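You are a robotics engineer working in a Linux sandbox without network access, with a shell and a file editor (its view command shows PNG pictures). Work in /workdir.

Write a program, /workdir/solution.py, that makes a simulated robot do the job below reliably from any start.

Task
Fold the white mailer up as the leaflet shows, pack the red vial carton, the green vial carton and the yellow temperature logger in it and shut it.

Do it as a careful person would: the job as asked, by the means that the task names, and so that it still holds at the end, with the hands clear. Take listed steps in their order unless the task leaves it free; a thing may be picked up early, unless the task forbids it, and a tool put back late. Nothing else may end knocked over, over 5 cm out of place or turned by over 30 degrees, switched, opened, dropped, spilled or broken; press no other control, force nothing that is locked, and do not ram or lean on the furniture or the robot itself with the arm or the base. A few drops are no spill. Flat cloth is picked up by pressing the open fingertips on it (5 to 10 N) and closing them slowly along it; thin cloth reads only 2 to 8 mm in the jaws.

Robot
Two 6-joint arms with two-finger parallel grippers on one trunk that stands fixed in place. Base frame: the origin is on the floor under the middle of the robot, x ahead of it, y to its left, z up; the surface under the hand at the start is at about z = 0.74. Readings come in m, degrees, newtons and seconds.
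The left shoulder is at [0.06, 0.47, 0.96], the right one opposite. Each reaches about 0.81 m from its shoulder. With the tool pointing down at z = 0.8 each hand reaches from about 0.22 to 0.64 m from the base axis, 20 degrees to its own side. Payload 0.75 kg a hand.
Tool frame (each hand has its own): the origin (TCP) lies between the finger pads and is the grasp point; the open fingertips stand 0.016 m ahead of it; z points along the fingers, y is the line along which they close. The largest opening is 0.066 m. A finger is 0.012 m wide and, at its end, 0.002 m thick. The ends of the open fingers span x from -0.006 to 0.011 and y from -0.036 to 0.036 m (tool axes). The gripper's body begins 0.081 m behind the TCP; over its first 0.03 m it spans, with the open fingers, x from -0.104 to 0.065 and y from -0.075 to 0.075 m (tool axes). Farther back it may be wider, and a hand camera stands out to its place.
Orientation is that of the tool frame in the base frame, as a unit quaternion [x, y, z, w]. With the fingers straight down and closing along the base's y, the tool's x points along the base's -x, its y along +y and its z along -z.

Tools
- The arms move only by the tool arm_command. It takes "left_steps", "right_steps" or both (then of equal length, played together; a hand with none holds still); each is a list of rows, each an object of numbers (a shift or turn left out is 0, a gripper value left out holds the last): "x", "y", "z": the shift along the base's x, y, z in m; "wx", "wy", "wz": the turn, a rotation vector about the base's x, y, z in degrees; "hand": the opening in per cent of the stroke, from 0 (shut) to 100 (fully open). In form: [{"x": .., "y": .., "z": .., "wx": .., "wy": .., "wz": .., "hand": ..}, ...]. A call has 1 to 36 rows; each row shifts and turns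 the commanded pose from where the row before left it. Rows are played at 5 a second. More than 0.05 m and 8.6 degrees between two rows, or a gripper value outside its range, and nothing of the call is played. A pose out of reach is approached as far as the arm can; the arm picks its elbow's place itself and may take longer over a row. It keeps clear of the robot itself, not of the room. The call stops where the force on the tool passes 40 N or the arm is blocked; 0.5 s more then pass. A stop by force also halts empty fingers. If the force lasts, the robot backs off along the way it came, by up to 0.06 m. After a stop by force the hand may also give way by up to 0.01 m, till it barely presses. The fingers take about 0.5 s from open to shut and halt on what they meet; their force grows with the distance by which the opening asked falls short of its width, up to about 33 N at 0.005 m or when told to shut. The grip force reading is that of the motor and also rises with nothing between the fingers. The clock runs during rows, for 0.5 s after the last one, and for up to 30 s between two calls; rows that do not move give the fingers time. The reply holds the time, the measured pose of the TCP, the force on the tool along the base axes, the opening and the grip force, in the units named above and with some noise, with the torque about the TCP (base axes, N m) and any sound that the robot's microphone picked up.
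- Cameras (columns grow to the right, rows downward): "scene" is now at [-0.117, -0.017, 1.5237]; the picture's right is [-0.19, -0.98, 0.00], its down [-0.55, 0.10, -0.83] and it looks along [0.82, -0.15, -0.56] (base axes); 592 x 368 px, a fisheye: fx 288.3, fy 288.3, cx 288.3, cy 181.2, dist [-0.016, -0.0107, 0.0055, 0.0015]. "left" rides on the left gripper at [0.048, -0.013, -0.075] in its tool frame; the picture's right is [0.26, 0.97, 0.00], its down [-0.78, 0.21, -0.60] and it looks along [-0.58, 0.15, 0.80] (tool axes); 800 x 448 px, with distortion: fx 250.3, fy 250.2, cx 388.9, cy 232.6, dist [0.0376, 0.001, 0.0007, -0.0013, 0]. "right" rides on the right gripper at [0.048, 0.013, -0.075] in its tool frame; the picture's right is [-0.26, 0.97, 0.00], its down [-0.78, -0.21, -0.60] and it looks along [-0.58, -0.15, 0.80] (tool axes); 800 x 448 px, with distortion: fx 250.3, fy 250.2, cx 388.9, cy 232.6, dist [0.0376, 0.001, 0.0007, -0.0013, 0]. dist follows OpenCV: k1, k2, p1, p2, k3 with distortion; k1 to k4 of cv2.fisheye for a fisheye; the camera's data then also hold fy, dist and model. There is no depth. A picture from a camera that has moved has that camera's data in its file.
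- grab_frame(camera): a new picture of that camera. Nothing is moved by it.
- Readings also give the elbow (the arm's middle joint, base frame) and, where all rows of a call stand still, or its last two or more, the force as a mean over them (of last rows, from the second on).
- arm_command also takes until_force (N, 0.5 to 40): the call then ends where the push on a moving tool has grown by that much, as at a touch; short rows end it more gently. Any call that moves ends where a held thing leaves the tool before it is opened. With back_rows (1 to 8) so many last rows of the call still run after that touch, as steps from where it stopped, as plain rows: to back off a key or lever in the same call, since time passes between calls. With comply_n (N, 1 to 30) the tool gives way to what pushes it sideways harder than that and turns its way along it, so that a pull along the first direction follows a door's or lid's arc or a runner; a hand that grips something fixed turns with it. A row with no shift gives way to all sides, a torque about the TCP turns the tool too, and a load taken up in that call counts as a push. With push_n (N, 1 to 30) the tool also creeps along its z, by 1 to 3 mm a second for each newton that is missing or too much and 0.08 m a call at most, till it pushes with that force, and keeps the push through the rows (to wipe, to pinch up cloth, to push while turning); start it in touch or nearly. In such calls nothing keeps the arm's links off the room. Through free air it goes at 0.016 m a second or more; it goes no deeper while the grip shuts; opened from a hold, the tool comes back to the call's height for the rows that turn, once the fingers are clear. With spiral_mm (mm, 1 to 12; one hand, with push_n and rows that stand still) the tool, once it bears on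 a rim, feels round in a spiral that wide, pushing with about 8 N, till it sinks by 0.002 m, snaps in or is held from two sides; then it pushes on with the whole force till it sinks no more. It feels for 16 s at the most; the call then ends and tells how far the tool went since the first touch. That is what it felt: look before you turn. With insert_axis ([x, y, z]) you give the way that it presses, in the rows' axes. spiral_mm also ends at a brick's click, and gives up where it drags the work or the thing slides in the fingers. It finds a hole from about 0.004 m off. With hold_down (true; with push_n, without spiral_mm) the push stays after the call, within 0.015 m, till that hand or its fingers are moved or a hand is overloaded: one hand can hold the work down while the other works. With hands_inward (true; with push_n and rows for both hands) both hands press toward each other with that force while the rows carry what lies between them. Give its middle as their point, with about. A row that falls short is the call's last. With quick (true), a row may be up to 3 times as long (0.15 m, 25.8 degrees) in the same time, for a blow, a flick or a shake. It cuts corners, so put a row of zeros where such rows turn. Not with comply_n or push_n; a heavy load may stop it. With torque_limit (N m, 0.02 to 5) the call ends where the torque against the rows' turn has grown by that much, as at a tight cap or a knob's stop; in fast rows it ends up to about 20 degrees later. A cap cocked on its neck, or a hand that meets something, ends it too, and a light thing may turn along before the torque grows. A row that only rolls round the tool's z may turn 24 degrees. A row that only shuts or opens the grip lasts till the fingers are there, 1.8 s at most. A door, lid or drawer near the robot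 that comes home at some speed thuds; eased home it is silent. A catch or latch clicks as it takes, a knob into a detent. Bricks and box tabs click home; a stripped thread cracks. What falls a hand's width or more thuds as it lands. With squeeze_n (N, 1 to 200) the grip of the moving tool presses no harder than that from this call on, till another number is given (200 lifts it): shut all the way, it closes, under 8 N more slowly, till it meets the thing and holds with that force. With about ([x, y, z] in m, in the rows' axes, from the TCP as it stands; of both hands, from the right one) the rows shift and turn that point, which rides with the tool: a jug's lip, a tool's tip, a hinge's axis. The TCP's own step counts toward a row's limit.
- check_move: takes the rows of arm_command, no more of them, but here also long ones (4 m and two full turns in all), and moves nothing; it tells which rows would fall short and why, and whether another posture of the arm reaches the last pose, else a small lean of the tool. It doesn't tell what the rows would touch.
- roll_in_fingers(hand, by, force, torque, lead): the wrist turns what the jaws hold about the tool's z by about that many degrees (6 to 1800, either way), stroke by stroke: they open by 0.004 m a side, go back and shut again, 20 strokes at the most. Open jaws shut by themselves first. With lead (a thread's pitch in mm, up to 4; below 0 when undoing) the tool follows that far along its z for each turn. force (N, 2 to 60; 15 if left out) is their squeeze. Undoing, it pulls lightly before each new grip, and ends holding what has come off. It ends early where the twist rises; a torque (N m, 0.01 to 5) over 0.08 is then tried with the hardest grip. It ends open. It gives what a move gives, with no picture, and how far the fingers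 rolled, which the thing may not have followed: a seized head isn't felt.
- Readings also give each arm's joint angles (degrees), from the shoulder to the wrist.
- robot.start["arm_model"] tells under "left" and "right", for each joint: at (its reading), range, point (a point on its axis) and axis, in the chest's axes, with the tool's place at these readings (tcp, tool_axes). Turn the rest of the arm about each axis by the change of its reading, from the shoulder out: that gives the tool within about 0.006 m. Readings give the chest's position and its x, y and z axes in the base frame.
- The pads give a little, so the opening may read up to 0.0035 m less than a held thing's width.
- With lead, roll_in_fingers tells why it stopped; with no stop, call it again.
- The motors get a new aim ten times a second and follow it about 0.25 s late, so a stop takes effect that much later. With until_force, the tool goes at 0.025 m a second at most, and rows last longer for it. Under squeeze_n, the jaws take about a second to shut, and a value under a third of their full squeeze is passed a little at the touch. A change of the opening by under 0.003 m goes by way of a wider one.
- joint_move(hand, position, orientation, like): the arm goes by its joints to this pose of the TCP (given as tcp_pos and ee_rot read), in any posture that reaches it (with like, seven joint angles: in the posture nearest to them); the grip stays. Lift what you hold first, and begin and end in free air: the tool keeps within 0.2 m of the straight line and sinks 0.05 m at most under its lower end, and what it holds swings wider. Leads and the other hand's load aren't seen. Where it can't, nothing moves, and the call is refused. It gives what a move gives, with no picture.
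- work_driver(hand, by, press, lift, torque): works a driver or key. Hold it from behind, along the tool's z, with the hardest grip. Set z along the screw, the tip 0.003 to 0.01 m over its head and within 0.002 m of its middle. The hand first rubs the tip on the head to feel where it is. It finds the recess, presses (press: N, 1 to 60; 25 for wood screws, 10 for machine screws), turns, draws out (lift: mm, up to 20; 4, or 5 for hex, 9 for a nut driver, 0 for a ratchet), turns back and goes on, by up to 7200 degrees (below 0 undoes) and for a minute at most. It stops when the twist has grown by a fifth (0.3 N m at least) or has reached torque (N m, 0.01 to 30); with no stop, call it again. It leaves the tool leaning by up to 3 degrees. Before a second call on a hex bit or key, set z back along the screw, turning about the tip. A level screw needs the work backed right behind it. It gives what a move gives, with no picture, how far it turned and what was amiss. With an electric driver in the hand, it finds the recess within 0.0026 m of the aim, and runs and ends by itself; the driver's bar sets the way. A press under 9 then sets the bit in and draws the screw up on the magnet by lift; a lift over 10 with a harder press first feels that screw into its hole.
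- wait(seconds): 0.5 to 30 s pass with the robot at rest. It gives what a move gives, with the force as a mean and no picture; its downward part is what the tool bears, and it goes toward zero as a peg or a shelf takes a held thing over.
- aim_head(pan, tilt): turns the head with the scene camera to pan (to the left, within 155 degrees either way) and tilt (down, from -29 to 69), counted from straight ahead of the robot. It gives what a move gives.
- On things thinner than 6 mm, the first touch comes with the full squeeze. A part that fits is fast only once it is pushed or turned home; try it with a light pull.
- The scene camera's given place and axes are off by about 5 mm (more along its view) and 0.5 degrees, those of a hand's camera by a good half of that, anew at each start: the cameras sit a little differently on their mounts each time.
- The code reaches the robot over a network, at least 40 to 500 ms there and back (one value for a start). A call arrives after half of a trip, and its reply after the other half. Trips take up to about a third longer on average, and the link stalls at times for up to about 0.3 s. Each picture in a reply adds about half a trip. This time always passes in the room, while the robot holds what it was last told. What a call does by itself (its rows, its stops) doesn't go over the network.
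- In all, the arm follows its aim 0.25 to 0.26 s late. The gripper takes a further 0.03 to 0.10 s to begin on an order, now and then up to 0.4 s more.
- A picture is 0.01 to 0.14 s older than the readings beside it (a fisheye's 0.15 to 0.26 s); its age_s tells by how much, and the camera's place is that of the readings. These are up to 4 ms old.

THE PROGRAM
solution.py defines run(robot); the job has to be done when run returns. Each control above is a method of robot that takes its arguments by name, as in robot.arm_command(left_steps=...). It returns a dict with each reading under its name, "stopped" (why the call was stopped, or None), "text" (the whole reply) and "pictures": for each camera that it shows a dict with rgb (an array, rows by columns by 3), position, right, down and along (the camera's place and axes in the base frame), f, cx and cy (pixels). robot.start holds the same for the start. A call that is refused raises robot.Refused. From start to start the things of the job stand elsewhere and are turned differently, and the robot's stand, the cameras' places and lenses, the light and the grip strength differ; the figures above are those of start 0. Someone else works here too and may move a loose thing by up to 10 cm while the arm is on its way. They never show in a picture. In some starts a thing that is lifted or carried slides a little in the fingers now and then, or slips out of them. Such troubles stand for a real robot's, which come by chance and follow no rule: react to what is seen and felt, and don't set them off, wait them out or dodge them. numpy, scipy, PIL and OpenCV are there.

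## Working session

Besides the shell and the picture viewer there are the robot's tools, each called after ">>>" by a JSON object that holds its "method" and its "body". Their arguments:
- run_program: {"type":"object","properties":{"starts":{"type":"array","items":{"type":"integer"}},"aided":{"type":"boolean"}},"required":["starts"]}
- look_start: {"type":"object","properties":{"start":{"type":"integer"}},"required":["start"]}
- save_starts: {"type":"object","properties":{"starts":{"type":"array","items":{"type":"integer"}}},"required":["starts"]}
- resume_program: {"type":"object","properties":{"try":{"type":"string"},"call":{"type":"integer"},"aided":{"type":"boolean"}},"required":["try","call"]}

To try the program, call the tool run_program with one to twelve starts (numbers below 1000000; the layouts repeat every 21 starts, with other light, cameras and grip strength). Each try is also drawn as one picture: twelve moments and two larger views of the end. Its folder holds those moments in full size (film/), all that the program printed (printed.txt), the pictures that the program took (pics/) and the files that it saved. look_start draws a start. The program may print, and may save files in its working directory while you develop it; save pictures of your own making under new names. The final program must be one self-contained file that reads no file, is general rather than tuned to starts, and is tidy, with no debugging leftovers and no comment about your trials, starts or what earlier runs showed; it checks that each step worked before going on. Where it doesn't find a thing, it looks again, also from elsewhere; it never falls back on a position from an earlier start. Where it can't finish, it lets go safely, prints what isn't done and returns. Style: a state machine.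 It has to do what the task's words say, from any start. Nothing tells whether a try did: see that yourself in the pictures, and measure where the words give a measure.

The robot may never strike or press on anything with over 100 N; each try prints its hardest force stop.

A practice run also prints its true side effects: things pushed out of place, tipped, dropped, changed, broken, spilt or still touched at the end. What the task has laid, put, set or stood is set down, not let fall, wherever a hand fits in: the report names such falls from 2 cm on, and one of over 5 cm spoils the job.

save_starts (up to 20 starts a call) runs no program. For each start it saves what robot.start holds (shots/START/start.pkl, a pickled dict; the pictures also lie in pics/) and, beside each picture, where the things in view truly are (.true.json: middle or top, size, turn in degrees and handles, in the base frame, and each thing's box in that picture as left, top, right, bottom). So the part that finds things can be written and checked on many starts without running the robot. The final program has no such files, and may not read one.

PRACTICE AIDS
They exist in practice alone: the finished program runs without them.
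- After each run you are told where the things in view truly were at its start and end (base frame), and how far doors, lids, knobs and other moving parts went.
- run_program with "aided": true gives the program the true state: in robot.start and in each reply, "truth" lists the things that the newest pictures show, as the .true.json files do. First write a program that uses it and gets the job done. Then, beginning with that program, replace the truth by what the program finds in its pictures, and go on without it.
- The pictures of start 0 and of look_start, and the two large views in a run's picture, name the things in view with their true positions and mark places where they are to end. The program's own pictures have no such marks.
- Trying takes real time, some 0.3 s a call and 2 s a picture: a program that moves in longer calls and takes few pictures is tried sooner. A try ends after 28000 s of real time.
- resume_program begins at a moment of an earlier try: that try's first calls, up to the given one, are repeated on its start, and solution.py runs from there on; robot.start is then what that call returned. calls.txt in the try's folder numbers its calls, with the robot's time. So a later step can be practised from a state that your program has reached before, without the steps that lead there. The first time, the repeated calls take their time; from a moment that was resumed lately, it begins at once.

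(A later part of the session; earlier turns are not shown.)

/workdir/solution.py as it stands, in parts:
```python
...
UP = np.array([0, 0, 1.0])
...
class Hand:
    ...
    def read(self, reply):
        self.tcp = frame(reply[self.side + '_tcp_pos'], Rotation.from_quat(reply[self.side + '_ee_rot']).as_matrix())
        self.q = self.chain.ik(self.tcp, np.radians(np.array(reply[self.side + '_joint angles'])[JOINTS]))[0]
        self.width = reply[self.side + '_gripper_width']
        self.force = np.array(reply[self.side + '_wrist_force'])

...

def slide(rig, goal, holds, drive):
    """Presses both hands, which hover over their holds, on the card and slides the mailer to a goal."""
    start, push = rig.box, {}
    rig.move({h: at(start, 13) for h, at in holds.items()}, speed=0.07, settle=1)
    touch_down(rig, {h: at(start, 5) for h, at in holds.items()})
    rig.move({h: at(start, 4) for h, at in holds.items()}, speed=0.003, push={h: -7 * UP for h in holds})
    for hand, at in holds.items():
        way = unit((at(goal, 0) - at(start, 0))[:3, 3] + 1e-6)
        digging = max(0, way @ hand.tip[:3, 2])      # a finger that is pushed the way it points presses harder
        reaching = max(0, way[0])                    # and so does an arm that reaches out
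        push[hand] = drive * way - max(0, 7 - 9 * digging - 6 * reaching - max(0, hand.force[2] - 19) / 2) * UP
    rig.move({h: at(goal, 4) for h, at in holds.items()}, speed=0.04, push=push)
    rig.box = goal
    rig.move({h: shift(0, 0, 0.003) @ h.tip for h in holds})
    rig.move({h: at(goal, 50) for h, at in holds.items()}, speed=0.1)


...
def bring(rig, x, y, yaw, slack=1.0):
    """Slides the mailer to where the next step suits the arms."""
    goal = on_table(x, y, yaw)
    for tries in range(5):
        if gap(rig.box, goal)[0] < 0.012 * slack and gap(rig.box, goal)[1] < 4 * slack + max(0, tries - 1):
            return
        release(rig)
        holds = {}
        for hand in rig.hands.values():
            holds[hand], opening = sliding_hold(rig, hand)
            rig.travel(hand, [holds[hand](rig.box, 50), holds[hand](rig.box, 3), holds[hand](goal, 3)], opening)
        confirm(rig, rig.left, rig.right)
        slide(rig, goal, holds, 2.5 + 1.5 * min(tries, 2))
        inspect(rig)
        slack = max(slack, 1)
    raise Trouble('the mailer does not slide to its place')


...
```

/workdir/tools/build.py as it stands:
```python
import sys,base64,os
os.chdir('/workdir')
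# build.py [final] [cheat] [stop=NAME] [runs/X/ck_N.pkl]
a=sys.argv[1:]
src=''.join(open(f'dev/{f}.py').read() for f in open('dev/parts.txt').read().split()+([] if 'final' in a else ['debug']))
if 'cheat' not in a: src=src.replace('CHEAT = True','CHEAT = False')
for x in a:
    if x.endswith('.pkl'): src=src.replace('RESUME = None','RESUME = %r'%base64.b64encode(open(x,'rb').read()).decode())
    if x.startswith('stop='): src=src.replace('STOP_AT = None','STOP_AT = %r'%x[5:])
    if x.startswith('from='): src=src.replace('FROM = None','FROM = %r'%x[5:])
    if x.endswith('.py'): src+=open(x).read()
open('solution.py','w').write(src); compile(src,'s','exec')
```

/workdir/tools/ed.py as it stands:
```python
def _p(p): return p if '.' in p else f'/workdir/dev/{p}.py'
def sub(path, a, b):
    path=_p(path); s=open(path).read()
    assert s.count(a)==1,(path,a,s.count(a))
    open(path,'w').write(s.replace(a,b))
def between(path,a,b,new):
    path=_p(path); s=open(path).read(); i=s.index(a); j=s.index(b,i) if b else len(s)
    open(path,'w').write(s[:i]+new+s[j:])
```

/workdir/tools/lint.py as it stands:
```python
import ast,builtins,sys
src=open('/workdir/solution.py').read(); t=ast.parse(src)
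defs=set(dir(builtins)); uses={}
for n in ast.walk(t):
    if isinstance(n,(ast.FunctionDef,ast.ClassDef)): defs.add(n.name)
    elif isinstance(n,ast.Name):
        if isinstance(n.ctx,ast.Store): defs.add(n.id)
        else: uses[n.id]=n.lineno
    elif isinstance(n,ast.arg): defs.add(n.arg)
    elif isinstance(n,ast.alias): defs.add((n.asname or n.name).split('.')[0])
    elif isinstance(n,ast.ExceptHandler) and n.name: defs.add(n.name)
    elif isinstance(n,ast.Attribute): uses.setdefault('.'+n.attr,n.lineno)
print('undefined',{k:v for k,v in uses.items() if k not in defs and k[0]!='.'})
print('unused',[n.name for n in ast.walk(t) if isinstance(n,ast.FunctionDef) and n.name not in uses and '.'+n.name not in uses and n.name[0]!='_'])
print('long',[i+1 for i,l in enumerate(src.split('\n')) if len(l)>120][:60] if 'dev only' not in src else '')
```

```bash
cd /workdir; python3 - <<'E'
exec(open('/workdir/tools/ed.py').read())
sub('moves',"""        reaching = max(0, way[0])                    # and so does an arm that reaches out
        push[hand] = drive * way - max(0, 7 - 9 * digging - 6 * reaching - max(0, hand.force[2] - 19) / 2) * UP
""","""        reaching = max(0, way[0])                    # and so does an arm that reaches out
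        down = 7 - 9 * digging - (6 - 1.5 * effort) * reaching - max(0, hand.force[2] - 19) / 2
        push[hand] = (2.5 + 1.5 * effort) * way - max(0, down) * UP
""")
sub('moves','def slide(rig, goal, holds, drive):','def slide(rig, goal, holds, effort):')
sub('moves','''"""Presses both hands, which hover over their holds, on the card and slides the mailer to a goal."""''','''"""Presses both hands, which hover over their holds, on the card and slides the mailer to a goal (effort: 0 to 2)."""''')
sub('steps','slide(rig, goal, holds, 2.5 + 1.5 * min(tries, 2))','slide(rig, goal, holds, min(tries, 2))')
E
grep -n "slide(" dev/*.py; python3 tools/build.py; python3 tools/dry.py 3 2>&1 | tail -5; python3 tools/build.py final; python3 tools/lint.py; diff old/final_a.py solution.py
```

```text
dev/moves.py:82:def slide(rig, goal, holds, effort):
dev/steps.py:96:        slide(rig, goal, holds, min(tries, 2))
3 19s 695 r>0.28,0.33,-90 g>0.52,0.33,-90 y>0.28,-0.41,-90
undefined {}
unused []
long [1345]
1344,1345c1344,1345
< def slide(rig, goal, holds, drive):
<     """Presses both hands, which hover over their holds, on the card and slides the mailer to a goal."""
---
> def slide(rig, goal, holds, effort):
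>     """Presses both hands, which hover over their holds, on the card and slides the mailer to a goal (effort: 0 to 2)."""
1353c1353,1355
<         push[hand] = drive * way - max(0, 7 - 9 * digging - max(0, hand.force[2] - 19) / 2) * UP
---
>         reaching = max(0, way[0])                    # and so does an arm that reaches out
>         down = 7 - 9 * digging - (6 - 1.5 * effort) * reaching - max(0, hand.force[2] - 19) / 2
>         push[hand] = (2.5 + 1.5 * effort) * way - max(0, down) * UP
1481c1483
<         if np.linalg.norm(hand.force) < 29:
---
>         if np.linalg.norm(hand.force) < 26:
2072c2074
<         slide(rig, goal, holds, 2.5 + 1.5 * min(tries, 2))
---
>         slide(rig, goal, holds, min(tries, 2))
```

```bash
cd /workdir; python3 - <<'E'
exec(open('/workdir/tools/ed.py').read())
sub('moves','''"""Presses both hands, which hover over their holds, on the card and slides the mailer to a goal (effort: 0 to 2)."""''','''"""Presses both hands, which hover over their holds, on the card and slides the mailer, with an effort of 0 to 2."""''')
E
python3 tools/build.py final; python3 tools/lint.py; cp solution.py old/final_b.py
```

```text
undefined {}
unused []
long []
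```

>>> {"method": "run_program", "body": {"starts": [161,162,163,164,165,166,167,168,169,170,171,174]}}

```text
start 161: the program ran to its end; ended at 1273 s after 809 calls; force stops 0; side effects: none; picture: runs/133_start161/film.png
truly, at the start (base frame, m): white mailer middle [0.231, -0.055, 0.741], turned -93.0 degrees; red vial carton middle [0.315, 0.301, 0.756], turned -111.0 degrees; white mailer inside top [0.235, -0.056, 0.743], turned -93.0 degrees; green vial carton middle [0.424, 0.254, 0.756], turned -67.0 degrees; yellow temperature logger middle [0.279, -0.465, 0.749], turned -76.0 degrees; white mailer right lid wing middle [0.394, -0.17, 0.741], turned to 0.0 degrees (shut 90.0, open 0.0); white mailer right back ear middle [0.308, -0.174, 0.741], turned to 0.0 degrees (shut 90.0, open 0.0); white mailer lid middle [0.4, -0.065, 0.741], turned to -0.0 degrees (shut 90.0, open 0.0); white mailer back wall middle [0.316, -0.06, 0.741], turned to -0.0 degrees (shut 90.0, open 0.0); white mailer left back ear middle [0.321, 0.053, 0.741], turned to 0.0 degrees (shut 90.0, open 0.0); white mailer right outer wall middle [0.224, -0.18, 0.741], turned to -0.0 degrees (shut 90.0, open 0.0); white mailer tuck flap middle [0.48, -0.07, 0.741], turned to -0.0 degrees (shut 90.0, open 0.0); white mailer left wall top middle [0.24, 0.104, 0.741], turned to 0.0 degrees (shut 90.0, open 0.0); white mailer left inner wall middle [0.242, 0.138, 0.741], turned to 0.0 degrees (shut 90.0, open 0.0); white mailer left lid wing middle [0.406, 0.04, 0.741], turned to 0.0 degrees (shut 90.0, open 0.0); white mailer left outer wall middle [0.238, 0.069, 0.741], turned to -0.0 degrees (shut 90.0, open 0.0)
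truly, at the end (base frame, m): white mailer left wall top middle [0.361, 0.081, 0.804], turned to 93.7 degrees (shut 90.0, open 0.0); white mailer left outer wall middle [0.361, 0.084, 0.773], turned to 89.6 degrees (shut 90.0, open 0.0); white mailer left lid wing middle [0.364, 0.072, 0.779], turned to 91.2 degrees (shut 90.0, open 0.0); white mailer left inner wall middle [0.361, 0.077, 0.773], turned to 85.6 degrees (shut 90.0, open 0.0); white mailer right wall top middle [0.358, -0.1, 0.805], turned to 80.4 degrees (shut 90.0, open 0.0); white mailer right outer wall middle [0.358, -0.103, 0.773], turned to 89.6 degrees (shut 90.0, open 0.0); white mailer right inner wall middle [0.358, -0.096, 0.775], turned to 98.8 degrees (shut 90.0, open 0.0); white mailer lid middle [0.362, -0.01, 0.802], turned to 93.3 degrees (shut 90.0, open 0.0); white mailer front wall middle [0.306, -0.009, 0.773], turned to 90.0 degrees (shut 90.0, open 0.0); white mailer back wall middle [0.414, -0.01, 0.773], turned to 89.2 degrees (shut 90.0, open 0.0); leaflet middle [0.716, -0.143, 0.873], turned -90.0 degrees
truly, parts that move: white mailer right lid wing turns from 90 (shut) to 0 (open) degrees: 0 at the start, -2.2 to 172 on the way, 90.3 at the end; white mailer right back ear turns from 90 (shut) to 0 (open) degrees: 0 at the start, -76.3 to 172 on the way, 89.5 at the end; white mailer lid turns from 90 (shut) to 0 (open) degrees: -0 at the start, -95.5 to 93.3 on the way, 93.3 at the end; white mailer back wall turns from 90 (shut) to 0 (open) degrees: -0 at the start, -0.1 to 162.3 on the way, 89.2 at the end; white mailer left back ear turns from 90 (shut) to 0 (open) degrees: 0 at the start, -76.3 to 172 on the way, 89.5 at the end; white mailer right outer wall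 turns from 90 (shut) to 0 (open) degrees: -0 at the start, -2.2 to 90.4 on the way, 89.6 at the end; white mailer tuck flap turns from 90 (shut) to 0 (open) degrees: -0 at the start, -1.3 to 122.3 on the way, 86.6 at the end; white mailer left wall top turns from 90 (shut) to 0 (open) degrees: 0 at the start, 0 to 98.2 on the way, 93.7 at the end

start 162: the program ran to its end; ended at 1060 s after 860 calls; force stops 0; side effects: none; picture: runs/133_start162/film.png
truly, at the start (base frame, m): white mailer middle [0.288, 0.046, 0.741], turned -80.0 degrees; red vial carton middle [0.399, 0.263, 0.756], turned -54.0 degrees; white mailer inside top [0.292, 0.047, 0.743], turned -80.0 degrees; green vial carton middle [0.567, 0.224, 0.756], turned -52.0 degrees; yellow temperature logger middle [0.337, -0.411, 0.749], turned -123.0 degrees; white mailer right wall top middle [0.315, -0.112, 0.741], turned to 0.0 degrees (shut 90.0, open 0.0); white mailer right outer wall middle [0.309, -0.077, 0.741], turned to -0.0 degrees (shut 90.0, open 0.0); white mailer right inner wall middle [0.321, -0.145, 0.741], turned to 0.0 degrees (shut 90.0, open 0.0); white mailer right back ear middle [0.39, -0.052, 0.741], turned to 0.0 degrees (shut 90.0, open 0.0); white mailer right front ear middle [0.224, -0.081, 0.741], turned to -0.0 degrees (shut 90.0, open 0.0); white mailer left back ear middle [0.351, 0.172, 0.741], turned to 0.0 degrees (shut 90.0, open 0.0); white mailer right lid wing middle [0.473, -0.029, 0.741], turned to 0.0 degrees (shut 90.0, open 0.0); white mailer back wall middle [0.372, 0.061, 0.741], turned to -0.0 degrees (shut 90.0, open 0.0); white mailer left wall top middle [0.26, 0.203, 0.741], turned to 0.0 degrees (shut 90.0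, open 0.0); white mailer left inner wall middle [0.254, 0.237, 0.741], turned to 0.0 degrees (shut 90.0, open 0.0); white mailer left lid wing middle [0.437, 0.179, 0.741], turned to 0.0 degrees (shut 90.0, open 0.0)
truly, at the end (base frame, m): white mailer left wall top middle [0.365, 0.076, 0.804], turned to 93.6 degrees (shut 90.0, open 0.0); white mailer left outer wall middle [0.365, 0.079, 0.773], turned to 89.6 degrees (shut 90.0, open 0.0); white mailer right wall top middle [0.355, -0.105, 0.805], turned to 82.4 degrees (shut 90.0, open 0.0); white mailer left lid wing middle [0.366, 0.067, 0.779], turned to 89.8 degrees (shut 90.0, open 0.0); white mailer left inner wall middle [0.364, 0.072, 0.773], turned to 85.7 degrees (shut 90.0, open 0.0); white mailer right outer wall middle [0.355, -0.108, 0.773], turned to 89.6 degrees (shut 90.0, open 0.0); white mailer right inner wall middle [0.355, -0.101, 0.774], turned to 96.9 degrees (shut 90.0, open 0.0); white mailer lid middle [0.36, -0.014, 0.802], turned to 91.5 degrees (shut 90.0, open 0.0); white mailer front wall middle [0.306, -0.012, 0.773], turned to 89.3 degrees (shut 90.0, open 0.0); white mailer back wall middle [0.413, -0.017, 0.773], turned to 91.0 degrees (shut 90.0, open 0.0)
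truly, parts that move: white mailer right wall top turns from 90 (shut) to 0 (open) degrees: 0 at the start, 0 to 98 on the way, 82.4 at the end; white mailer right outer wall turns from 90 (shut) to 0 (open) degrees: -0 at the start, -1.3 to 90.3 on the way, 89.6 at the end; white mailer right inner wall turns from 90 (shut) to 0 (open) degrees: 0 at the start, 0 to 109.5 on the way, 96.9 at the end; white mailer right back ear turns from 90 (shut) to 0 (open) degrees: 0 at the start, -64.1 to 172 on the way, 89.5 at the end; white mailer right front ear turns from 90 (shut) to 0 (open) degrees: -0 at the start, -75.2 to 172 on the way, 89.5 at the end; white mailer left back ear turns from 90 (shut) to 0 (open) degrees: 0 at the start, -64.1 to 172 on the way, 89.5 at the end; white mailer right lid wing turns from 90 (shut) to 0 (open) degrees: 0 at the start, -7.8 to 172 on the way, 89.7 at the end; white mailer back wall turns from 90 (shut) to 0 (open) degrees: -0 at the start, -0 to 159.3 on the way, 91 at the end

start 163: the program ran to its end; ended at 189 s after 198 calls; force stops 0; side effects: none; picture: runs/133_start163/film.png
truly, at the start (base frame, m): white mailer middle [0.321, -0.103, 0.741], turned -108.0 degrees; red vial carton middle [0.245, 0.258, 0.756], turned -95.0 degrees; white mailer inside top [0.325, -0.104, 0.743], turned -108.0 degrees; green vial carton middle [0.493, 0.272, 0.756], turned -64.0 degrees; yellow temperature logger middle [0.253, -0.377, 0.749], turned -103.0 degrees; white mailer left inner wall middle [0.38, 0.082, 0.741], turned to 0.0 degrees (shut 90.0, open 0.0); white mailer back wall middle [0.403, -0.129, 0.741], turned to -0.0 degrees (shut 90.0, open 0.0); white mailer right back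 ear middle [0.367, -0.237, 0.741], turned to 0.0 degrees (shut 90.0, open 0.0); white mailer left wall top middle [0.37, 0.05, 0.741], turned to 0.0 degrees (shut 90.0, open 0.0); white mailer lid middle [0.483, -0.154, 0.741], turned to -0.0 degrees (shut 90.0, open 0.0); white mailer right lid wing middle [0.451, -0.255, 0.741], turned to 0.0 degrees (shut 90.0, open 0.0); white mailer right outer wall middle [0.283, -0.222, 0.741], turned to -0.0 degrees (shut 90.0, open 0.0); white mailer left outer wall middle [0.359, 0.016, 0.741], turned to -0.0 degrees (shut 90.0, open 0.0); white mailer right wall top middle [0.273, -0.255, 0.741], turned to 0.0 degrees (shut 90.0, open 0.0); white mailer left front ear middle [0.276, 0.031, 0.741], turned to -0.0 degrees (shut 90.0, open 0.0); white mailer left back ear middle [0.436, -0.02, 0.741], turned to 0.0 degrees (shut 90.0, open 0.0)
truly, at the end (base frame, m): white mailer middle [0.333, -0.043, 0.741], turned -102.0 degrees; red vial carton middle [0.245, 0.258, 0.756], turned -95.0 degrees; white mailer inside top [0.337, -0.044, 0.743], turned -102.0 degrees; green vial carton middle [0.493, 0.272, 0.756], turned -64.0 degrees; yellow temperature logger middle [0.281, -0.448, 0.749], turned -105.0 degrees; white mailer right inner wall middle [0.293, -0.233, 0.742], turned to 0.0 degrees (shut 90.0, open 0.0); white mailer right wall top middle [0.3, -0.2, 0.742], turned to 0.0 degrees (shut 90.0, open 0.0); white mailer left inner wall middle [0.373, 0.147, 0.742], turned to -0.0 degrees (shut 90.0, open 0.0); white mailer right outer wall middle [0.307, -0.166, 0.742], turned to 0.1 degrees (shut 90.0, open 0.0); white mailer right back ear middle [0.392, -0.172, 0.742], turned to 0.0 degrees (shut 90.0,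 open 0.0); white mailer left wall top middle [0.366, 0.113, 0.742], turned to -0.0 degrees (shut 90.0, open 0.0); white mailer left front ear middle [0.274, 0.085, 0.742], turned to 0.0 degrees (shut 90.0, open 0.0); white mailer left outer wall middle [0.359, 0.079, 0.742], turned to 0.0 degrees (shut 90.0, open 0.0); white mailer right lid wing middle [0.478, -0.181, 0.742], turned to 0.0 degrees (shut 90.0, open 0.0); white mailer right front ear middle [0.227, -0.137, 0.742], turned to 0.0 degrees (shut 90.0, open 0.0); white mailer left back ear middle [0.439, 0.051, 0.742], turned to 0.0 degrees (shut 90.0, open 0.0)
truly, parts that move: white mailer left inner wall turns from 90 (shut) to 0 (open) degrees: 0 at the start, 0 to 0 on the way, -0 at the end; white mailer back wall turns from 90 (shut) to 0 (open) degrees: -0 at the start, -0 to -0 on the way, 0 at the end; white mailer right back ear turns from 90 (shut) to 0 (open) degrees: 0 at the start, 0 to 0 on the way, 0 at the end; white mailer left wall top turns from 90 (shut) to 0 (open) degrees: 0 at the start, 0 to 0 on the way, -0 at the end; white mailer lid turns from 90 (shut) to 0 (open) degrees: -0 at the start, -0 to -0 on the way, -0 at the end; white mailer right lid wing turns from 90 (shut) to 0 (open) degrees: 0 at the start, 0 to 0 on the way, 0 at the end; white mailer right outer wall turns from 90 (shut) to 0 (open) degrees: -0 at the start, -0 to 0.1 on the way, 0.1 at the end; white mailer left outer wall turns from 90 (shut) to 0 (open) degrees: -0 at the start, -0 to -0 on the way, 0 at the end
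back wall: the red vial carton is not seen clearly
back wall: the red vial carton is not seen clearly
back wall: the red vial carton is not seen clearly
back wall: the red vial carton is not seen clearly
back wall: the red vial carton is not seen clearly
not done: back wall, lid back, front wall, left ears, right ears, right side, left side, set sides, right wing, left wing, red carton, green carton, logger, shut

start 164: the program ran to its end; ended at 1325 s after 946 calls; force stops 0; side effects: none; picture: runs/133_start164/film.png
truly, at the start (base frame, m): white mailer middle [0.295, -0.045, 0.741], turned -114.0 degrees; red vial carton middle [0.297, 0.248, 0.756], turned -98.0 degrees; white mailer inside top [0.298, -0.047, 0.743], turned -114.0 degrees; green vial carton middle [0.38, 0.285, 0.756], turned -124.0 degrees; yellow temperature logger middle [0.306, -0.326, 0.749], turned -63.0 degrees; white mailer right back ear middle [0.326, -0.183, 0.741], turned to 0.0 degrees (shut 90.0, open 0.0); white mailer back wall middle [0.373, -0.079, 0.741], turned to -0.0 degrees (shut 90.0, open 0.0); white mailer right outer wall middle [0.245, -0.16, 0.741], turned to -0.0 degrees (shut 90.0, open 0.0); white mailer right wall top middle [0.231, -0.192, 0.741], turned to 0.0 degrees (shut 90.0, open 0.0); white mailer right lid wing middle [0.408, -0.209, 0.741], turned to 0.0 degrees (shut 90.0, open 0.0); white mailer lid middle [0.45, -0.113, 0.741], turned to -0.0 degrees (shut 90.0, open 0.0); white mailer right inner wall middle [0.217, -0.223, 0.741], turned to 0.0 degrees (shut 90.0, open 0.0); white mailer left inner wall middle [0.372, 0.133, 0.741], turned to 0.0 degrees (shut 90.0, open 0.0); white mailer left wall top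 middle [0.358, 0.101, 0.741], turned to 0.0 degrees (shut 90.0, open 0.0); white mailer front wall middle [0.216, -0.011, 0.741], turned to 0.0 degrees (shut 90.0, open 0.0); white mailer left front ear middle [0.263, 0.093, 0.741], turned to -0.0 degrees (shut 90.0, open 0.0)
truly, at the end (base frame, m): white mailer left wall top middle [0.37, 0.076, 0.804], turned to 93.7 degrees (shut 90.0, open 0.0); white mailer left outer wall middle [0.37, 0.079, 0.773], turned to 89.6 degrees (shut 90.0, open 0.0); white mailer left lid wing middle [0.372, 0.068, 0.779], turned to 90.1 degrees (shut 90.0, open 0.0); white mailer right wall top middle [0.364, -0.104, 0.805], turned to 80.3 degrees (shut 90.0, open 0.0); white mailer left inner wall middle [0.369, 0.072, 0.773], turned to 85.6 degrees (shut 90.0, open 0.0); white mailer right outer wall middle [0.364, -0.108, 0.773], turned to 89.6 degrees (shut 90.0, open 0.0); white mailer right inner wall middle [0.364, -0.101, 0.775], turned to 98.9 degrees (shut 90.0, open 0.0); white mailer lid middle [0.368, -0.014, 0.802], turned to 92.3 degrees (shut 90.0, open 0.0); white mailer front wall middle [0.313, -0.013, 0.773], turned to 90.1 degrees (shut 90.0, open 0.0); white mailer back wall middle [0.421, -0.016, 0.773], turned to 90.2 degrees (shut 90.0, open 0.0)
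truly, parts that move: white mailer right back ear turns from 90 (shut) to 0 (open) degrees: 0 at the start, -75.3 to 172 on the way, 89.5 at the end; white mailer back wall turns from 90 (shut) to 0 (open) degrees: -0 at the start, -0 to 162.1 on the way, 90.2 at the end; white mailer right outer wall turns from 90 (shut) to 0 (open) degrees: -0 at the start, -3.1 to 90.3 on the way, 89.6 at the end; white mailer right wall top turns from 90 (shut) to 0 (open) degrees: 0 at the start, -0.2 to 98.6 on the way, 80.3 at the end; white mailer right lid wing turns from 90 (shut) to 0 (open) degrees: 0 at the start, -2.4 to 172 on the way, 92.1 at the end; white mailer lid turns from 90 (shut) to 0 (open) degrees: -0 at the start, -96.8 to 92.3 on the way, 92.3 at the end; white mailer right inner wall turns from 90 (shut) to 0 (open) degrees: 0 at the start, 0 to 109.3 on the way, 98.9 at the end; white mailer left inner wall turns from 90 (shut) to 0 (open) degrees: 0 at the start, -0.1 to 108.3 on the way, 85.6 at the end
left wing: the left wing panel stands at 52 degrees
red carton: the red vial carton is not held properly

start 165: the program ran to its end; ended at 1199 s after 965 calls; force stops 0; side effects: none; picture: runs/133_start165/film.png
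truly, at the start (base frame, m): white mailer middle [0.273, -0.002, 0.741], turned -81.0 degrees; red vial carton middle [0.236, 0.288, 0.756], turned -62.0 degrees; white mailer inside top [0.277, -0.001, 0.743], turned -81.0 degrees; green vial carton middle [0.353, 0.308, 0.756], turned -100.0 degrees; yellow temperature logger middle [0.265, -0.378, 0.749], turned -57.0 degrees; white mailer right back ear middle [0.374, -0.101, 0.741], turned to 0.0 degrees (shut 90.0, open 0.0); white mailer right outer wall middle [0.292, -0.125, 0.741], turned to -0.0 degrees (shut 90.0, open 0.0); white mailer right wall top middle [0.298, -0.16, 0.741], turned to 0.0 degrees (shut 90.0, open 0.0); white mailer right inner wall middle [0.303, -0.194, 0.741], turned to 0.0 degrees (shut 90.0, open 0.0); white mailer back wall middle [0.357, 0.012, 0.741], turned to -0.0 degrees (shut 90.0, open 0.0); white mailer right lid wing middle [0.457, -0.079, 0.741], turned to 0.0 degrees (shut 90.0, open 0.0); white mailer right front ear middle [0.207, -0.127, 0.741], turned to -0.0 degrees (shut 90.0, open 0.0); white mailer lid middle [0.44, 0.025, 0.741], turned to -0.0 degrees (shut 90.0, open 0.0); white mailer left lid wing middle [0.423, 0.129, 0.741], turned to 0.0 degrees (shut 90.0, open 0.0); white mailer left back ear middle [0.338, 0.124, 0.741], turned to 0.0 degrees (shut 90.0, open 0.0); white mailer left inner wall middle [0.242, 0.19, 0.741], turned to 0.0 degrees (shut 90.0, open 0.0)
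truly, at the end (base frame, m): white mailer left wall top middle [0.372, 0.08, 0.804], turned to 93.9 degrees (shut 90.0, open 0.0); white mailer left outer wall middle [0.372, 0.083, 0.773], turned to 89.6 degrees (shut 90.0, open 0.0); white mailer right wall top middle [0.364, -0.1, 0.805], turned to 80.0 degrees (shut 90.0, open 0.0); white mailer left lid wing middle [0.375, 0.072, 0.779], turned to 89.8 degrees (shut 90.0, open 0.0); white mailer left inner wall middle [0.371, 0.076, 0.773], turned to 85.5 degrees (shut 90.0, open 0.0); white mailer right outer wall middle [0.364, -0.104, 0.773], turned to 89.6 degrees (shut 90.0, open 0.0); white mailer right inner wall middle [0.364, -0.097, 0.775], turned to 99.3 degrees (shut 90.0, open 0.0); white mailer right front ear middle [0.332, -0.099, 0.773], turned to 89.5 degrees (shut 90.0, open 0.0); white mailer lid middle [0.37, -0.01, 0.802], turned to 93.6 degrees (shut 90.0, open 0.0); white mailer tuck flap middle [0.317, -0.008, 0.772], turned to 85.7 degrees (shut 90.0, open 0.0); white mailer front wall middle [0.312, -0.008, 0.773], turned to 87.4 degrees (shut 90.0, open 0.0); white mailer back wall middle [0.422, -0.013, 0.773], turned to 88.9 degrees (shut 90.0, open 0.0)
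truly, parts that move: white mailer right back ear turns from 90 (shut) to 0 (open) degrees: 0 at the start, -70.8 to 172 on the way, 89.5 at the end; white mailer right outer wall turns from 90 (shut) to 0 (open) degrees: -0 at the start, -4.3 to 90.4 on the way, 89.6 at the end; white mailer right wall top turns from 90 (shut) to 0 (open) degrees: 0 at the start, 0 to 98.1 on the way, 80 at the end; white mailer right inner wall turns from 90 (shut) to 0 (open) degrees: 0 at the start, 0 to 109.2 on the way, 99.3 at the end; white mailer back wall turns from 90 (shut) to 0 (open) degrees: -0 at the start, -0.1 to 160.9 on the way, 88.9 at the end; white mailer right lid wing turns from 90 (shut) to 0 (open) degrees: 0 at the start, -4.8 to 172 on the way, 89.5 at the end; white mailer right front ear turns from 90 (shut) to 0 (open) degrees: -0 at the start, -72.2 to 172 on the way, 89.5 at the end; white mailer lid turns from 90 (shut) to 0 (open) degrees: -0 at the start, -90.9 to 93.7 on the way, 93.6 at the end
right wing: the tuck panel stands at 43 degrees
right wing: the tuck panel stands at 45 degrees

start 166: the program ran to its end; ended at 1132 s after 889 calls; force stops 0; side effects: none; picture: runs/133_start166/film.png
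truly, at the start (base frame, m): white mailer middle [0.335, -0.015, 0.741], turned -64.0 degrees; red vial carton middle [0.356, 0.294, 0.756], turned -100.0 degrees; white mailer inside top [0.339, -0.013, 0.743], turned -64.0 degrees; green vial carton middle [0.424, 0.247, 0.756], turned -62.0 degrees; yellow temperature logger middle [0.423, -0.41, 0.749], turned -58.0 degrees; white mailer right front ear middle [0.308, -0.154, 0.741], turned to -0.0 degrees (shut 90.0, open 0.0); white mailer right outer wall middle [0.389, -0.127, 0.741], turned to -0.0 degrees (shut 90.0, open 0.0); white mailer right wall top middle [0.404, -0.159, 0.741], turned to 0.0 degrees (shut 90.0, open 0.0); white mailer right inner wall middle [0.419, -0.19, 0.741], turned to 0.0 degrees (shut 90.0, open 0.0); white mailer front wall middle [0.258, -0.052, 0.741], turned to 0.0 degrees (shut 90.0, open 0.0); white mailer left wall top middle [0.266, 0.129, 0.741], turned to 0.0 degrees (shut 90.0, open 0.0); white mailer left inner wall middle [0.251, 0.16, 0.741], turned to 0.0 degrees (shut 90.0, open 0.0); white mailer left back ear middle [0.362, 0.124, 0.741], turned to 0.0 degrees (shut 90.0, open 0.0); white mailer left outer wall middle [0.281, 0.098, 0.741], turned to -0.0 degrees (shut 90.0, open 0.0); white mailer right back ear middle [0.46, -0.081, 0.741], turned to 0.0 degrees (shut 90.0, open 0.0); white mailer left lid wing middle [0.442, 0.154, 0.741], turned to 0.0 degrees (shut 90.0, open 0.0)
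truly, at the end (base frame, m): white mailer left wall top middle [0.382, 0.074, 0.804], turned to 93.2 degrees (shut 90.0, open 0.0); white mailer left outer wall middle [0.382, 0.078, 0.773], turned to 89.5 degrees (shut 90.0, open 0.0); white mailer right wall top middle [0.381, -0.106, 0.805], turned to 81.3 degrees (shut 90.0, open 0.0); white mailer left front ear middle [0.35, 0.074, 0.773], turned to 89.4 degrees (shut 90.0, open 0.0); white mailer left lid wing middle [0.386, 0.066, 0.779], turned to 89.8 degrees (shut 90.0, open 0.0); white mailer left inner wall middle [0.382, 0.07, 0.773], turned to 86.1 degrees (shut 90.0, open 0.0); white mailer right outer wall middle [0.381, -0.11, 0.773], turned to 89.6 degrees (shut 90.0, open 0.0); white mailer right front ear middle [0.349, -0.106, 0.773], turned to 89.5 degrees (shut 90.0, open 0.0); white mailer right inner wall middle [0.381, -0.102, 0.775], turned to 98.0 degrees (shut 90.0, open 0.0); white mailer lid middle [0.385, -0.016, 0.802], turned to 94.6 degrees (shut 90.0, open 0.0); white mailer tuck flap middle [0.332, -0.016, 0.772], turned to 84.5 degrees (shut 90.0, open 0.0); white mailer back wall middle [0.437, -0.016, 0.773], turned to 87.9 degrees (shut 90.0, open 0.0); white mailer front wall middle [0.326, -0.016, 0.773], turned to 86.8 degrees (shut 90.0, open 0.0)
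truly, parts that move: white mailer right front ear turns from 90 (shut) to 0 (open) degrees: -0 at the start, -73.3 to 172 on the way, 89.5 at the end; white mailer right outer wall turns from 90 (shut) to 0 (open) degrees: -0 at the start, -2.7 to 90.4 on the way, 89.6 at the end; white mailer right wall top turns from 90 (shut) to 0 (open) degrees: 0 at the start, -0.3 to 98 on the way, 81.3 at the end; white mailer right inner wall turns from 90 (shut) to 0 (open) degrees: 0 at the start, 0 to 109.9 on the way, 98 at the end; white mailer front wall turns from 90 (shut) to 0 (open) degrees: 0 at the start, 0 to 162.1 on the way, 86.8 at the end; white mailer left wall top turns from 90 (shut) to 0 (open) degrees: 0 at the start, -0.1 to 97.8 on the way, 93.2 at the end; white mailer left inner wall turns from 90 (shut) to 0 (open) degrees: 0 at the start, -0.1 to 109.8 on the way, 86.1 at the end; white mailer left back ear turns from 90 (shut) to 0 (open) degrees: 0 at the start, -67.1 to 172 on the way, 89.5 at the end

start 167: the program ran to its end; ended at 589 s after 473 calls; force stops 0; side effects: none; picture: runs/133_start167/film.png
truly, at the start (base frame, m): white mailer middle [0.279, -0.088, 0.741], turned -56.0 degrees; red vial carton middle [0.24, 0.24, 0.756], turned -61.0 degrees; white mailer inside top [0.282, -0.086, 0.743], turned -56.0 degrees; green vial carton middle [0.397, 0.252, 0.756], turned -93.0 degrees; yellow temperature logger middle [0.439, -0.444, 0.749], turned -76.0 degrees; white mailer left lid wing middle [0.36, 0.094, 0.741], turned to 0.0 degrees (shut 90.0, open 0.0); white mailer left back ear middle [0.285, 0.053, 0.741], turned to 0.0 degrees (shut 90.0, open 0.0); white mailer lid middle [0.419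, 0.007, 0.741], turned to -0.0 degrees (shut 90.0, open 0.0); white mailer back wall middle [0.35, -0.04, 0.741], turned to -0.0 degrees (shut 90.0, open 0.0); white mailer left outer wall middle [0.209, 0.015, 0.741], turned to -0.0 degrees (shut 90.0, open 0.0); white mailer tuck flap middle [0.486, 0.052, 0.741], turned to -0.0 degrees (shut 90.0, open 0.0); white mailer right wall top middle [0.368, -0.221, 0.741], turned to 0.0 degrees (shut 90.0, open 0.0); white mailer right outer wall middle [0.349, -0.192, 0.741], turned to -0.0 degrees (shut 90.0, open 0.0); white mailer right inner wall middle [0.388, -0.249, 0.741], turned to 0.0 degrees (shut 90.0, open 0.0); white mailer right front ear middle [0.273, -0.229, 0.741], turned to -0.0 degrees (shut 90.0, open 0.0); white mailer right back ear middle [0.412, -0.135, 0.741], turned to 0.0 degrees (shut 90.0, open 0.0)
truly, at the end (base frame, m): white mailer middle [0.354, -0.036, 0.741], turned -95.0 degrees; red vial carton middle [0.263, 0.311, 0.756], turned 0.0 degrees; white mailer inside top [0.358, -0.037, 0.743], turned -95.0 degrees; green vial carton middle [0.516, 0.323, 0.756], turned -90.0 degrees; yellow temperature logger middle [0.441, -0.468, 0.749], turned -179.0 degrees; white mailer left lid wing middle [0.445, 0.06, 0.854], turned to -16.6 degrees (shut 90.0, open 0.0); white mailer front wall middle [0.269, -0.028, 0.742], turned to 0.2 degrees (shut 90.0, open 0.0); white mailer lid middle [0.428, -0.044, 0.855], turned to -0.2 degrees (shut 90.0, open 0.0); white mailer back wall middle [0.413, -0.042, 0.773], turned to 79.8 degrees (shut 90.0, open 0.0); white mailer left front ear middle [0.281, 0.085, 0.742], turned to 1.1 degrees (shut 90.0, open 0.0); white mailer left outer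 wall middle [0.366, 0.088, 0.742], turned to 0.1 degrees (shut 90.0, open 0.0); white mailer left back ear middle [0.433, 0.068, 0.769], turned to -25.2 degrees (shut 90.0, open 0.0); white mailer tuck flap middle [0.443, -0.045, 0.934], turned to -0.2 degrees (shut 90.0, open 0.0); white mailer right front ear middle [0.259, -0.142, 0.742], turned to 1.0 degrees (shut 90.0, open 0.0); white mailer right lid wing middle [0.418, -0.148, 0.855], turned to 0.3 degrees (shut 90.0, open 0.0); white mailer left wall top middle [0.369, 0.123, 0.742], turned to 0.5 degrees (shut 90.0, open 0.0)
truly, parts that move: white mailer left lid wing turns from 90 (shut) to 0 (open) degrees: 0 at the start, -17.1 to 0.2 on the way, -16.6 at the end; white mailer left back ear turns from 90 (shut) to 0 (open) degrees: 0 at the start, -51.5 to 47.1 on the way, -25.2 at the end; white mailer lid turns from 90 (shut) to 0 (open) degrees: -0 at the start, -1.9 to 1.7 on the way, -0.2 at the end; white mailer back wall turns from 90 (shut) to 0 (open) degrees: -0 at the start, -0.1 to 155.6 on the way, 79.8 at the end; white mailer left outer wall turns from 90 (shut) to 0 (open) degrees: -0 at the start, -0.1 to 2.1 on the way, 0.1 at the end; white mailer tuck flap turns from 90 (shut) to 0 (open) degrees: -0 at the start, -0.2 to -0 on the way, -0.2 at the end; white mailer right wall top turns from 90 (shut) to 0 (open) degrees: 0 at the start, -0.2 to 2.9 on the way, 0.6 at the end; white mailer right outer wall turns from 90 (shut) to 0 (open) degrees: -0 at the start, -4.4 to 0.3 on the way, 0.1 at the end
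lid back: the left hand did not get hold of the wing
lid back: the left hand did not get hold of the wing
lid back: the left hand did not get hold of the wing
lid back: the left hand did not get hold of the wing
lid back: the left hand did not get hold of the wing
not done: lid back, front wall, left ears, right ears, right side, left side, set sides, right wing, left wing, red carton, green carton, logger, shut

start 168: the program ran to its end; ended at 1105 s after 834 calls; force stops 0; side effects: none; picture: runs/133_start168/film.png
truly, at the start (base frame, m): white mailer middle [0.323, -0.028, 0.741], turned -106.0 degrees; red vial carton middle [0.319, 0.277, 0.756], turned -115.0 degrees; white mailer inside top [0.327, -0.029, 0.743], turned -106.0 degrees; green vial carton middle [0.436, 0.258, 0.756], turned -93.0 degrees; yellow temperature logger middle [0.35, -0.436, 0.749], turned -130.0 degrees; white mailer left inner wall middle [0.377, 0.159, 0.741], turned to 0.0 degrees (shut 90.0, open 0.0); white mailer left wall top middle [0.367, 0.126, 0.741], turned to 0.0 degrees (shut 90.0, open 0.0); white mailer right back ear middle [0.372, -0.16, 0.741], turned to 0.0 degrees (shut 90.0, open 0.0); white mailer left outer wall middle [0.358, 0.092, 0.741], turned to -0.0 degrees (shut 90.0, open 0.0); white mailer right lid wing middle [0.456, -0.176, 0.741], turned to 0.0 degrees (shut 90.0, open 0.0); white mailer left back ear middle [0.435, 0.058, 0.741], turned to 0.0 degrees (shut 90.0, open 0.0); white mailer right wall top middle [0.278, -0.181, 0.741], turned to 0.0 degrees (shut 90.0, open 0.0); white mailer right outer wall middle [0.288, -0.148, 0.741], turned to -0.0 degrees (shut 90.0, open 0.0); white mailer right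 inner wall middle [0.269, -0.214, 0.741], turned to 0.0 degrees (shut 90.0, open 0.0); white mailer left front ear middle [0.274, 0.105, 0.741], turned to -0.0 degrees (shut 90.0, open 0.0); white mailer back wall middle [0.405, -0.051, 0.741], turned to -0.0 degrees (shut 90.0, open 0.0)
truly, at the end (base frame, m): white mailer left wall top middle [0.36, 0.084, 0.804], turned to 93.4 degrees (shut 90.0, open 0.0); white mailer right wall top middle [0.358, -0.096, 0.805], turned to 87.3 degrees (shut 90.0, open 0.0); white mailer left outer wall middle [0.36, 0.087, 0.773], turned to 89.6 degrees (shut 90.0, open 0.0); white mailer left lid wing middle [0.364, 0.076, 0.779], turned to 89.7 degrees (shut 90.0, open 0.0); white mailer left inner wall middle [0.36, 0.08, 0.773], turned to 85.9 degrees (shut 90.0, open 0.0); white mailer right outer wall middle [0.358, -0.1, 0.773], turned to 89.6 degrees (shut 90.0, open 0.0); white mailer right inner wall middle [0.358, -0.093, 0.774], turned to 92.1 degrees (shut 90.0, open 0.0); white mailer right lid wing middle [0.361, -0.088, 0.779], turned to 89.5 degrees (shut 90.0, open 0.0); white mailer lid middle [0.362, -0.006, 0.802], turned to 93.5 degrees (shut 90.0, open 0.0); white mailer front wall middle [0.305, -0.005, 0.773], turned to 89.7 degrees (shut 90.0, open 0.0); white mailer back wall middle [0.413, -0.007, 0.773], turned to 89.0 degrees (shut 90.0, open 0.0); leaflet middle [0.715, -0.106, 0.873], turned -88.0 degrees
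truly, parts that move: white mailer left inner wall turns from 90 (shut) to 0 (open) degrees: 0 at the start, -0.1 to 108.8 on the way, 85.9 at the end; white mailer left wall top turns from 90 (shut) to 0 (open) degrees: 0 at the start, 0 to 98.1 on the way, 93.4 at the end; white mailer right back ear turns from 90 (shut) to 0 (open) degrees: 0 at the start, -76.1 to 172 on the way, 89.5 at the end; white mailer left outer wall turns from 90 (shut) to 0 (open) degrees: -0 at the start, -0.1 to 90.4 on the way, 89.6 at the end; white mailer right lid wing turns from 90 (shut) to 0 (open) degrees: 0 at the start, -4.1 to 172 on the way, 89.5 at the end; white mailer left back ear turns from 90 (shut) to 0 (open) degrees: 0 at the start, -76.1 to 172 on the way, 89.5 at the end; white mailer right wall top turns from 90 (shut) to 0 (open) degrees: 0 at the start, -0.3 to 98.4 on the way, 87.3 at the end; white mailer right outer wall turns from 90 (shut) to 0 (open) degrees: -0 at the start, -3.8 to 90.4 on the way, 89.6 at the end

start 169: the program ran to its end; ended at 1221 s after 837 calls; force stops 0; side effects: none; picture: runs/133_start169/film.png
truly, at the start (base frame, m): white mailer middle [0.314, -0.061, 0.741], turned -99.0 degrees; red vial carton middle [0.312, 0.287, 0.756], turned -81.0 degrees; white mailer inside top [0.318, -0.062, 0.743], turned -99.0 degrees; green vial carton middle [0.515, 0.235, 0.756], turned -79.0 degrees; yellow temperature logger middle [0.285, -0.377, 0.749], turned -92.0 degrees; white mailer left inner wall middle [0.345, 0.131, 0.741], turned to 0.0 degrees (shut 90.0, open 0.0); white mailer left wall top middle [0.34, 0.097, 0.741], turned to 0.0 degrees (shut 90.0, open 0.0); white mailer left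 outer wall middle [0.334, 0.062, 0.741], turned to -0.0 degrees (shut 90.0, open 0.0); white mailer left back ear middle [0.415, 0.038, 0.741], turned to 0.0 degrees (shut 90.0, open 0.0); white mailer left front ear middle [0.249, 0.065, 0.741], turned to -0.0 degrees (shut 90.0, open 0.0); white mailer left lid wing middle [0.498, 0.016, 0.741], turned to 0.0 degrees (shut 90.0, open 0.0); white mailer right front ear middle [0.213, -0.16, 0.741], turned to -0.0 degrees (shut 90.0, open 0.0); white mailer right outer wall middle [0.294, -0.184, 0.741], turned to -0.0 degrees (shut 90.0, open 0.0); white mailer front wall middle [0.23, -0.047, 0.741], turned to 0.0 degrees (shut 90.0, open 0.0); white mailer back wall middle [0.399, -0.075, 0.741], turned to -0.0 degrees (shut 90.0, open 0.0); white mailer right wall top middle [0.288, -0.219, 0.741], turned to 0.0 degrees (shut 90.0, open 0.0)
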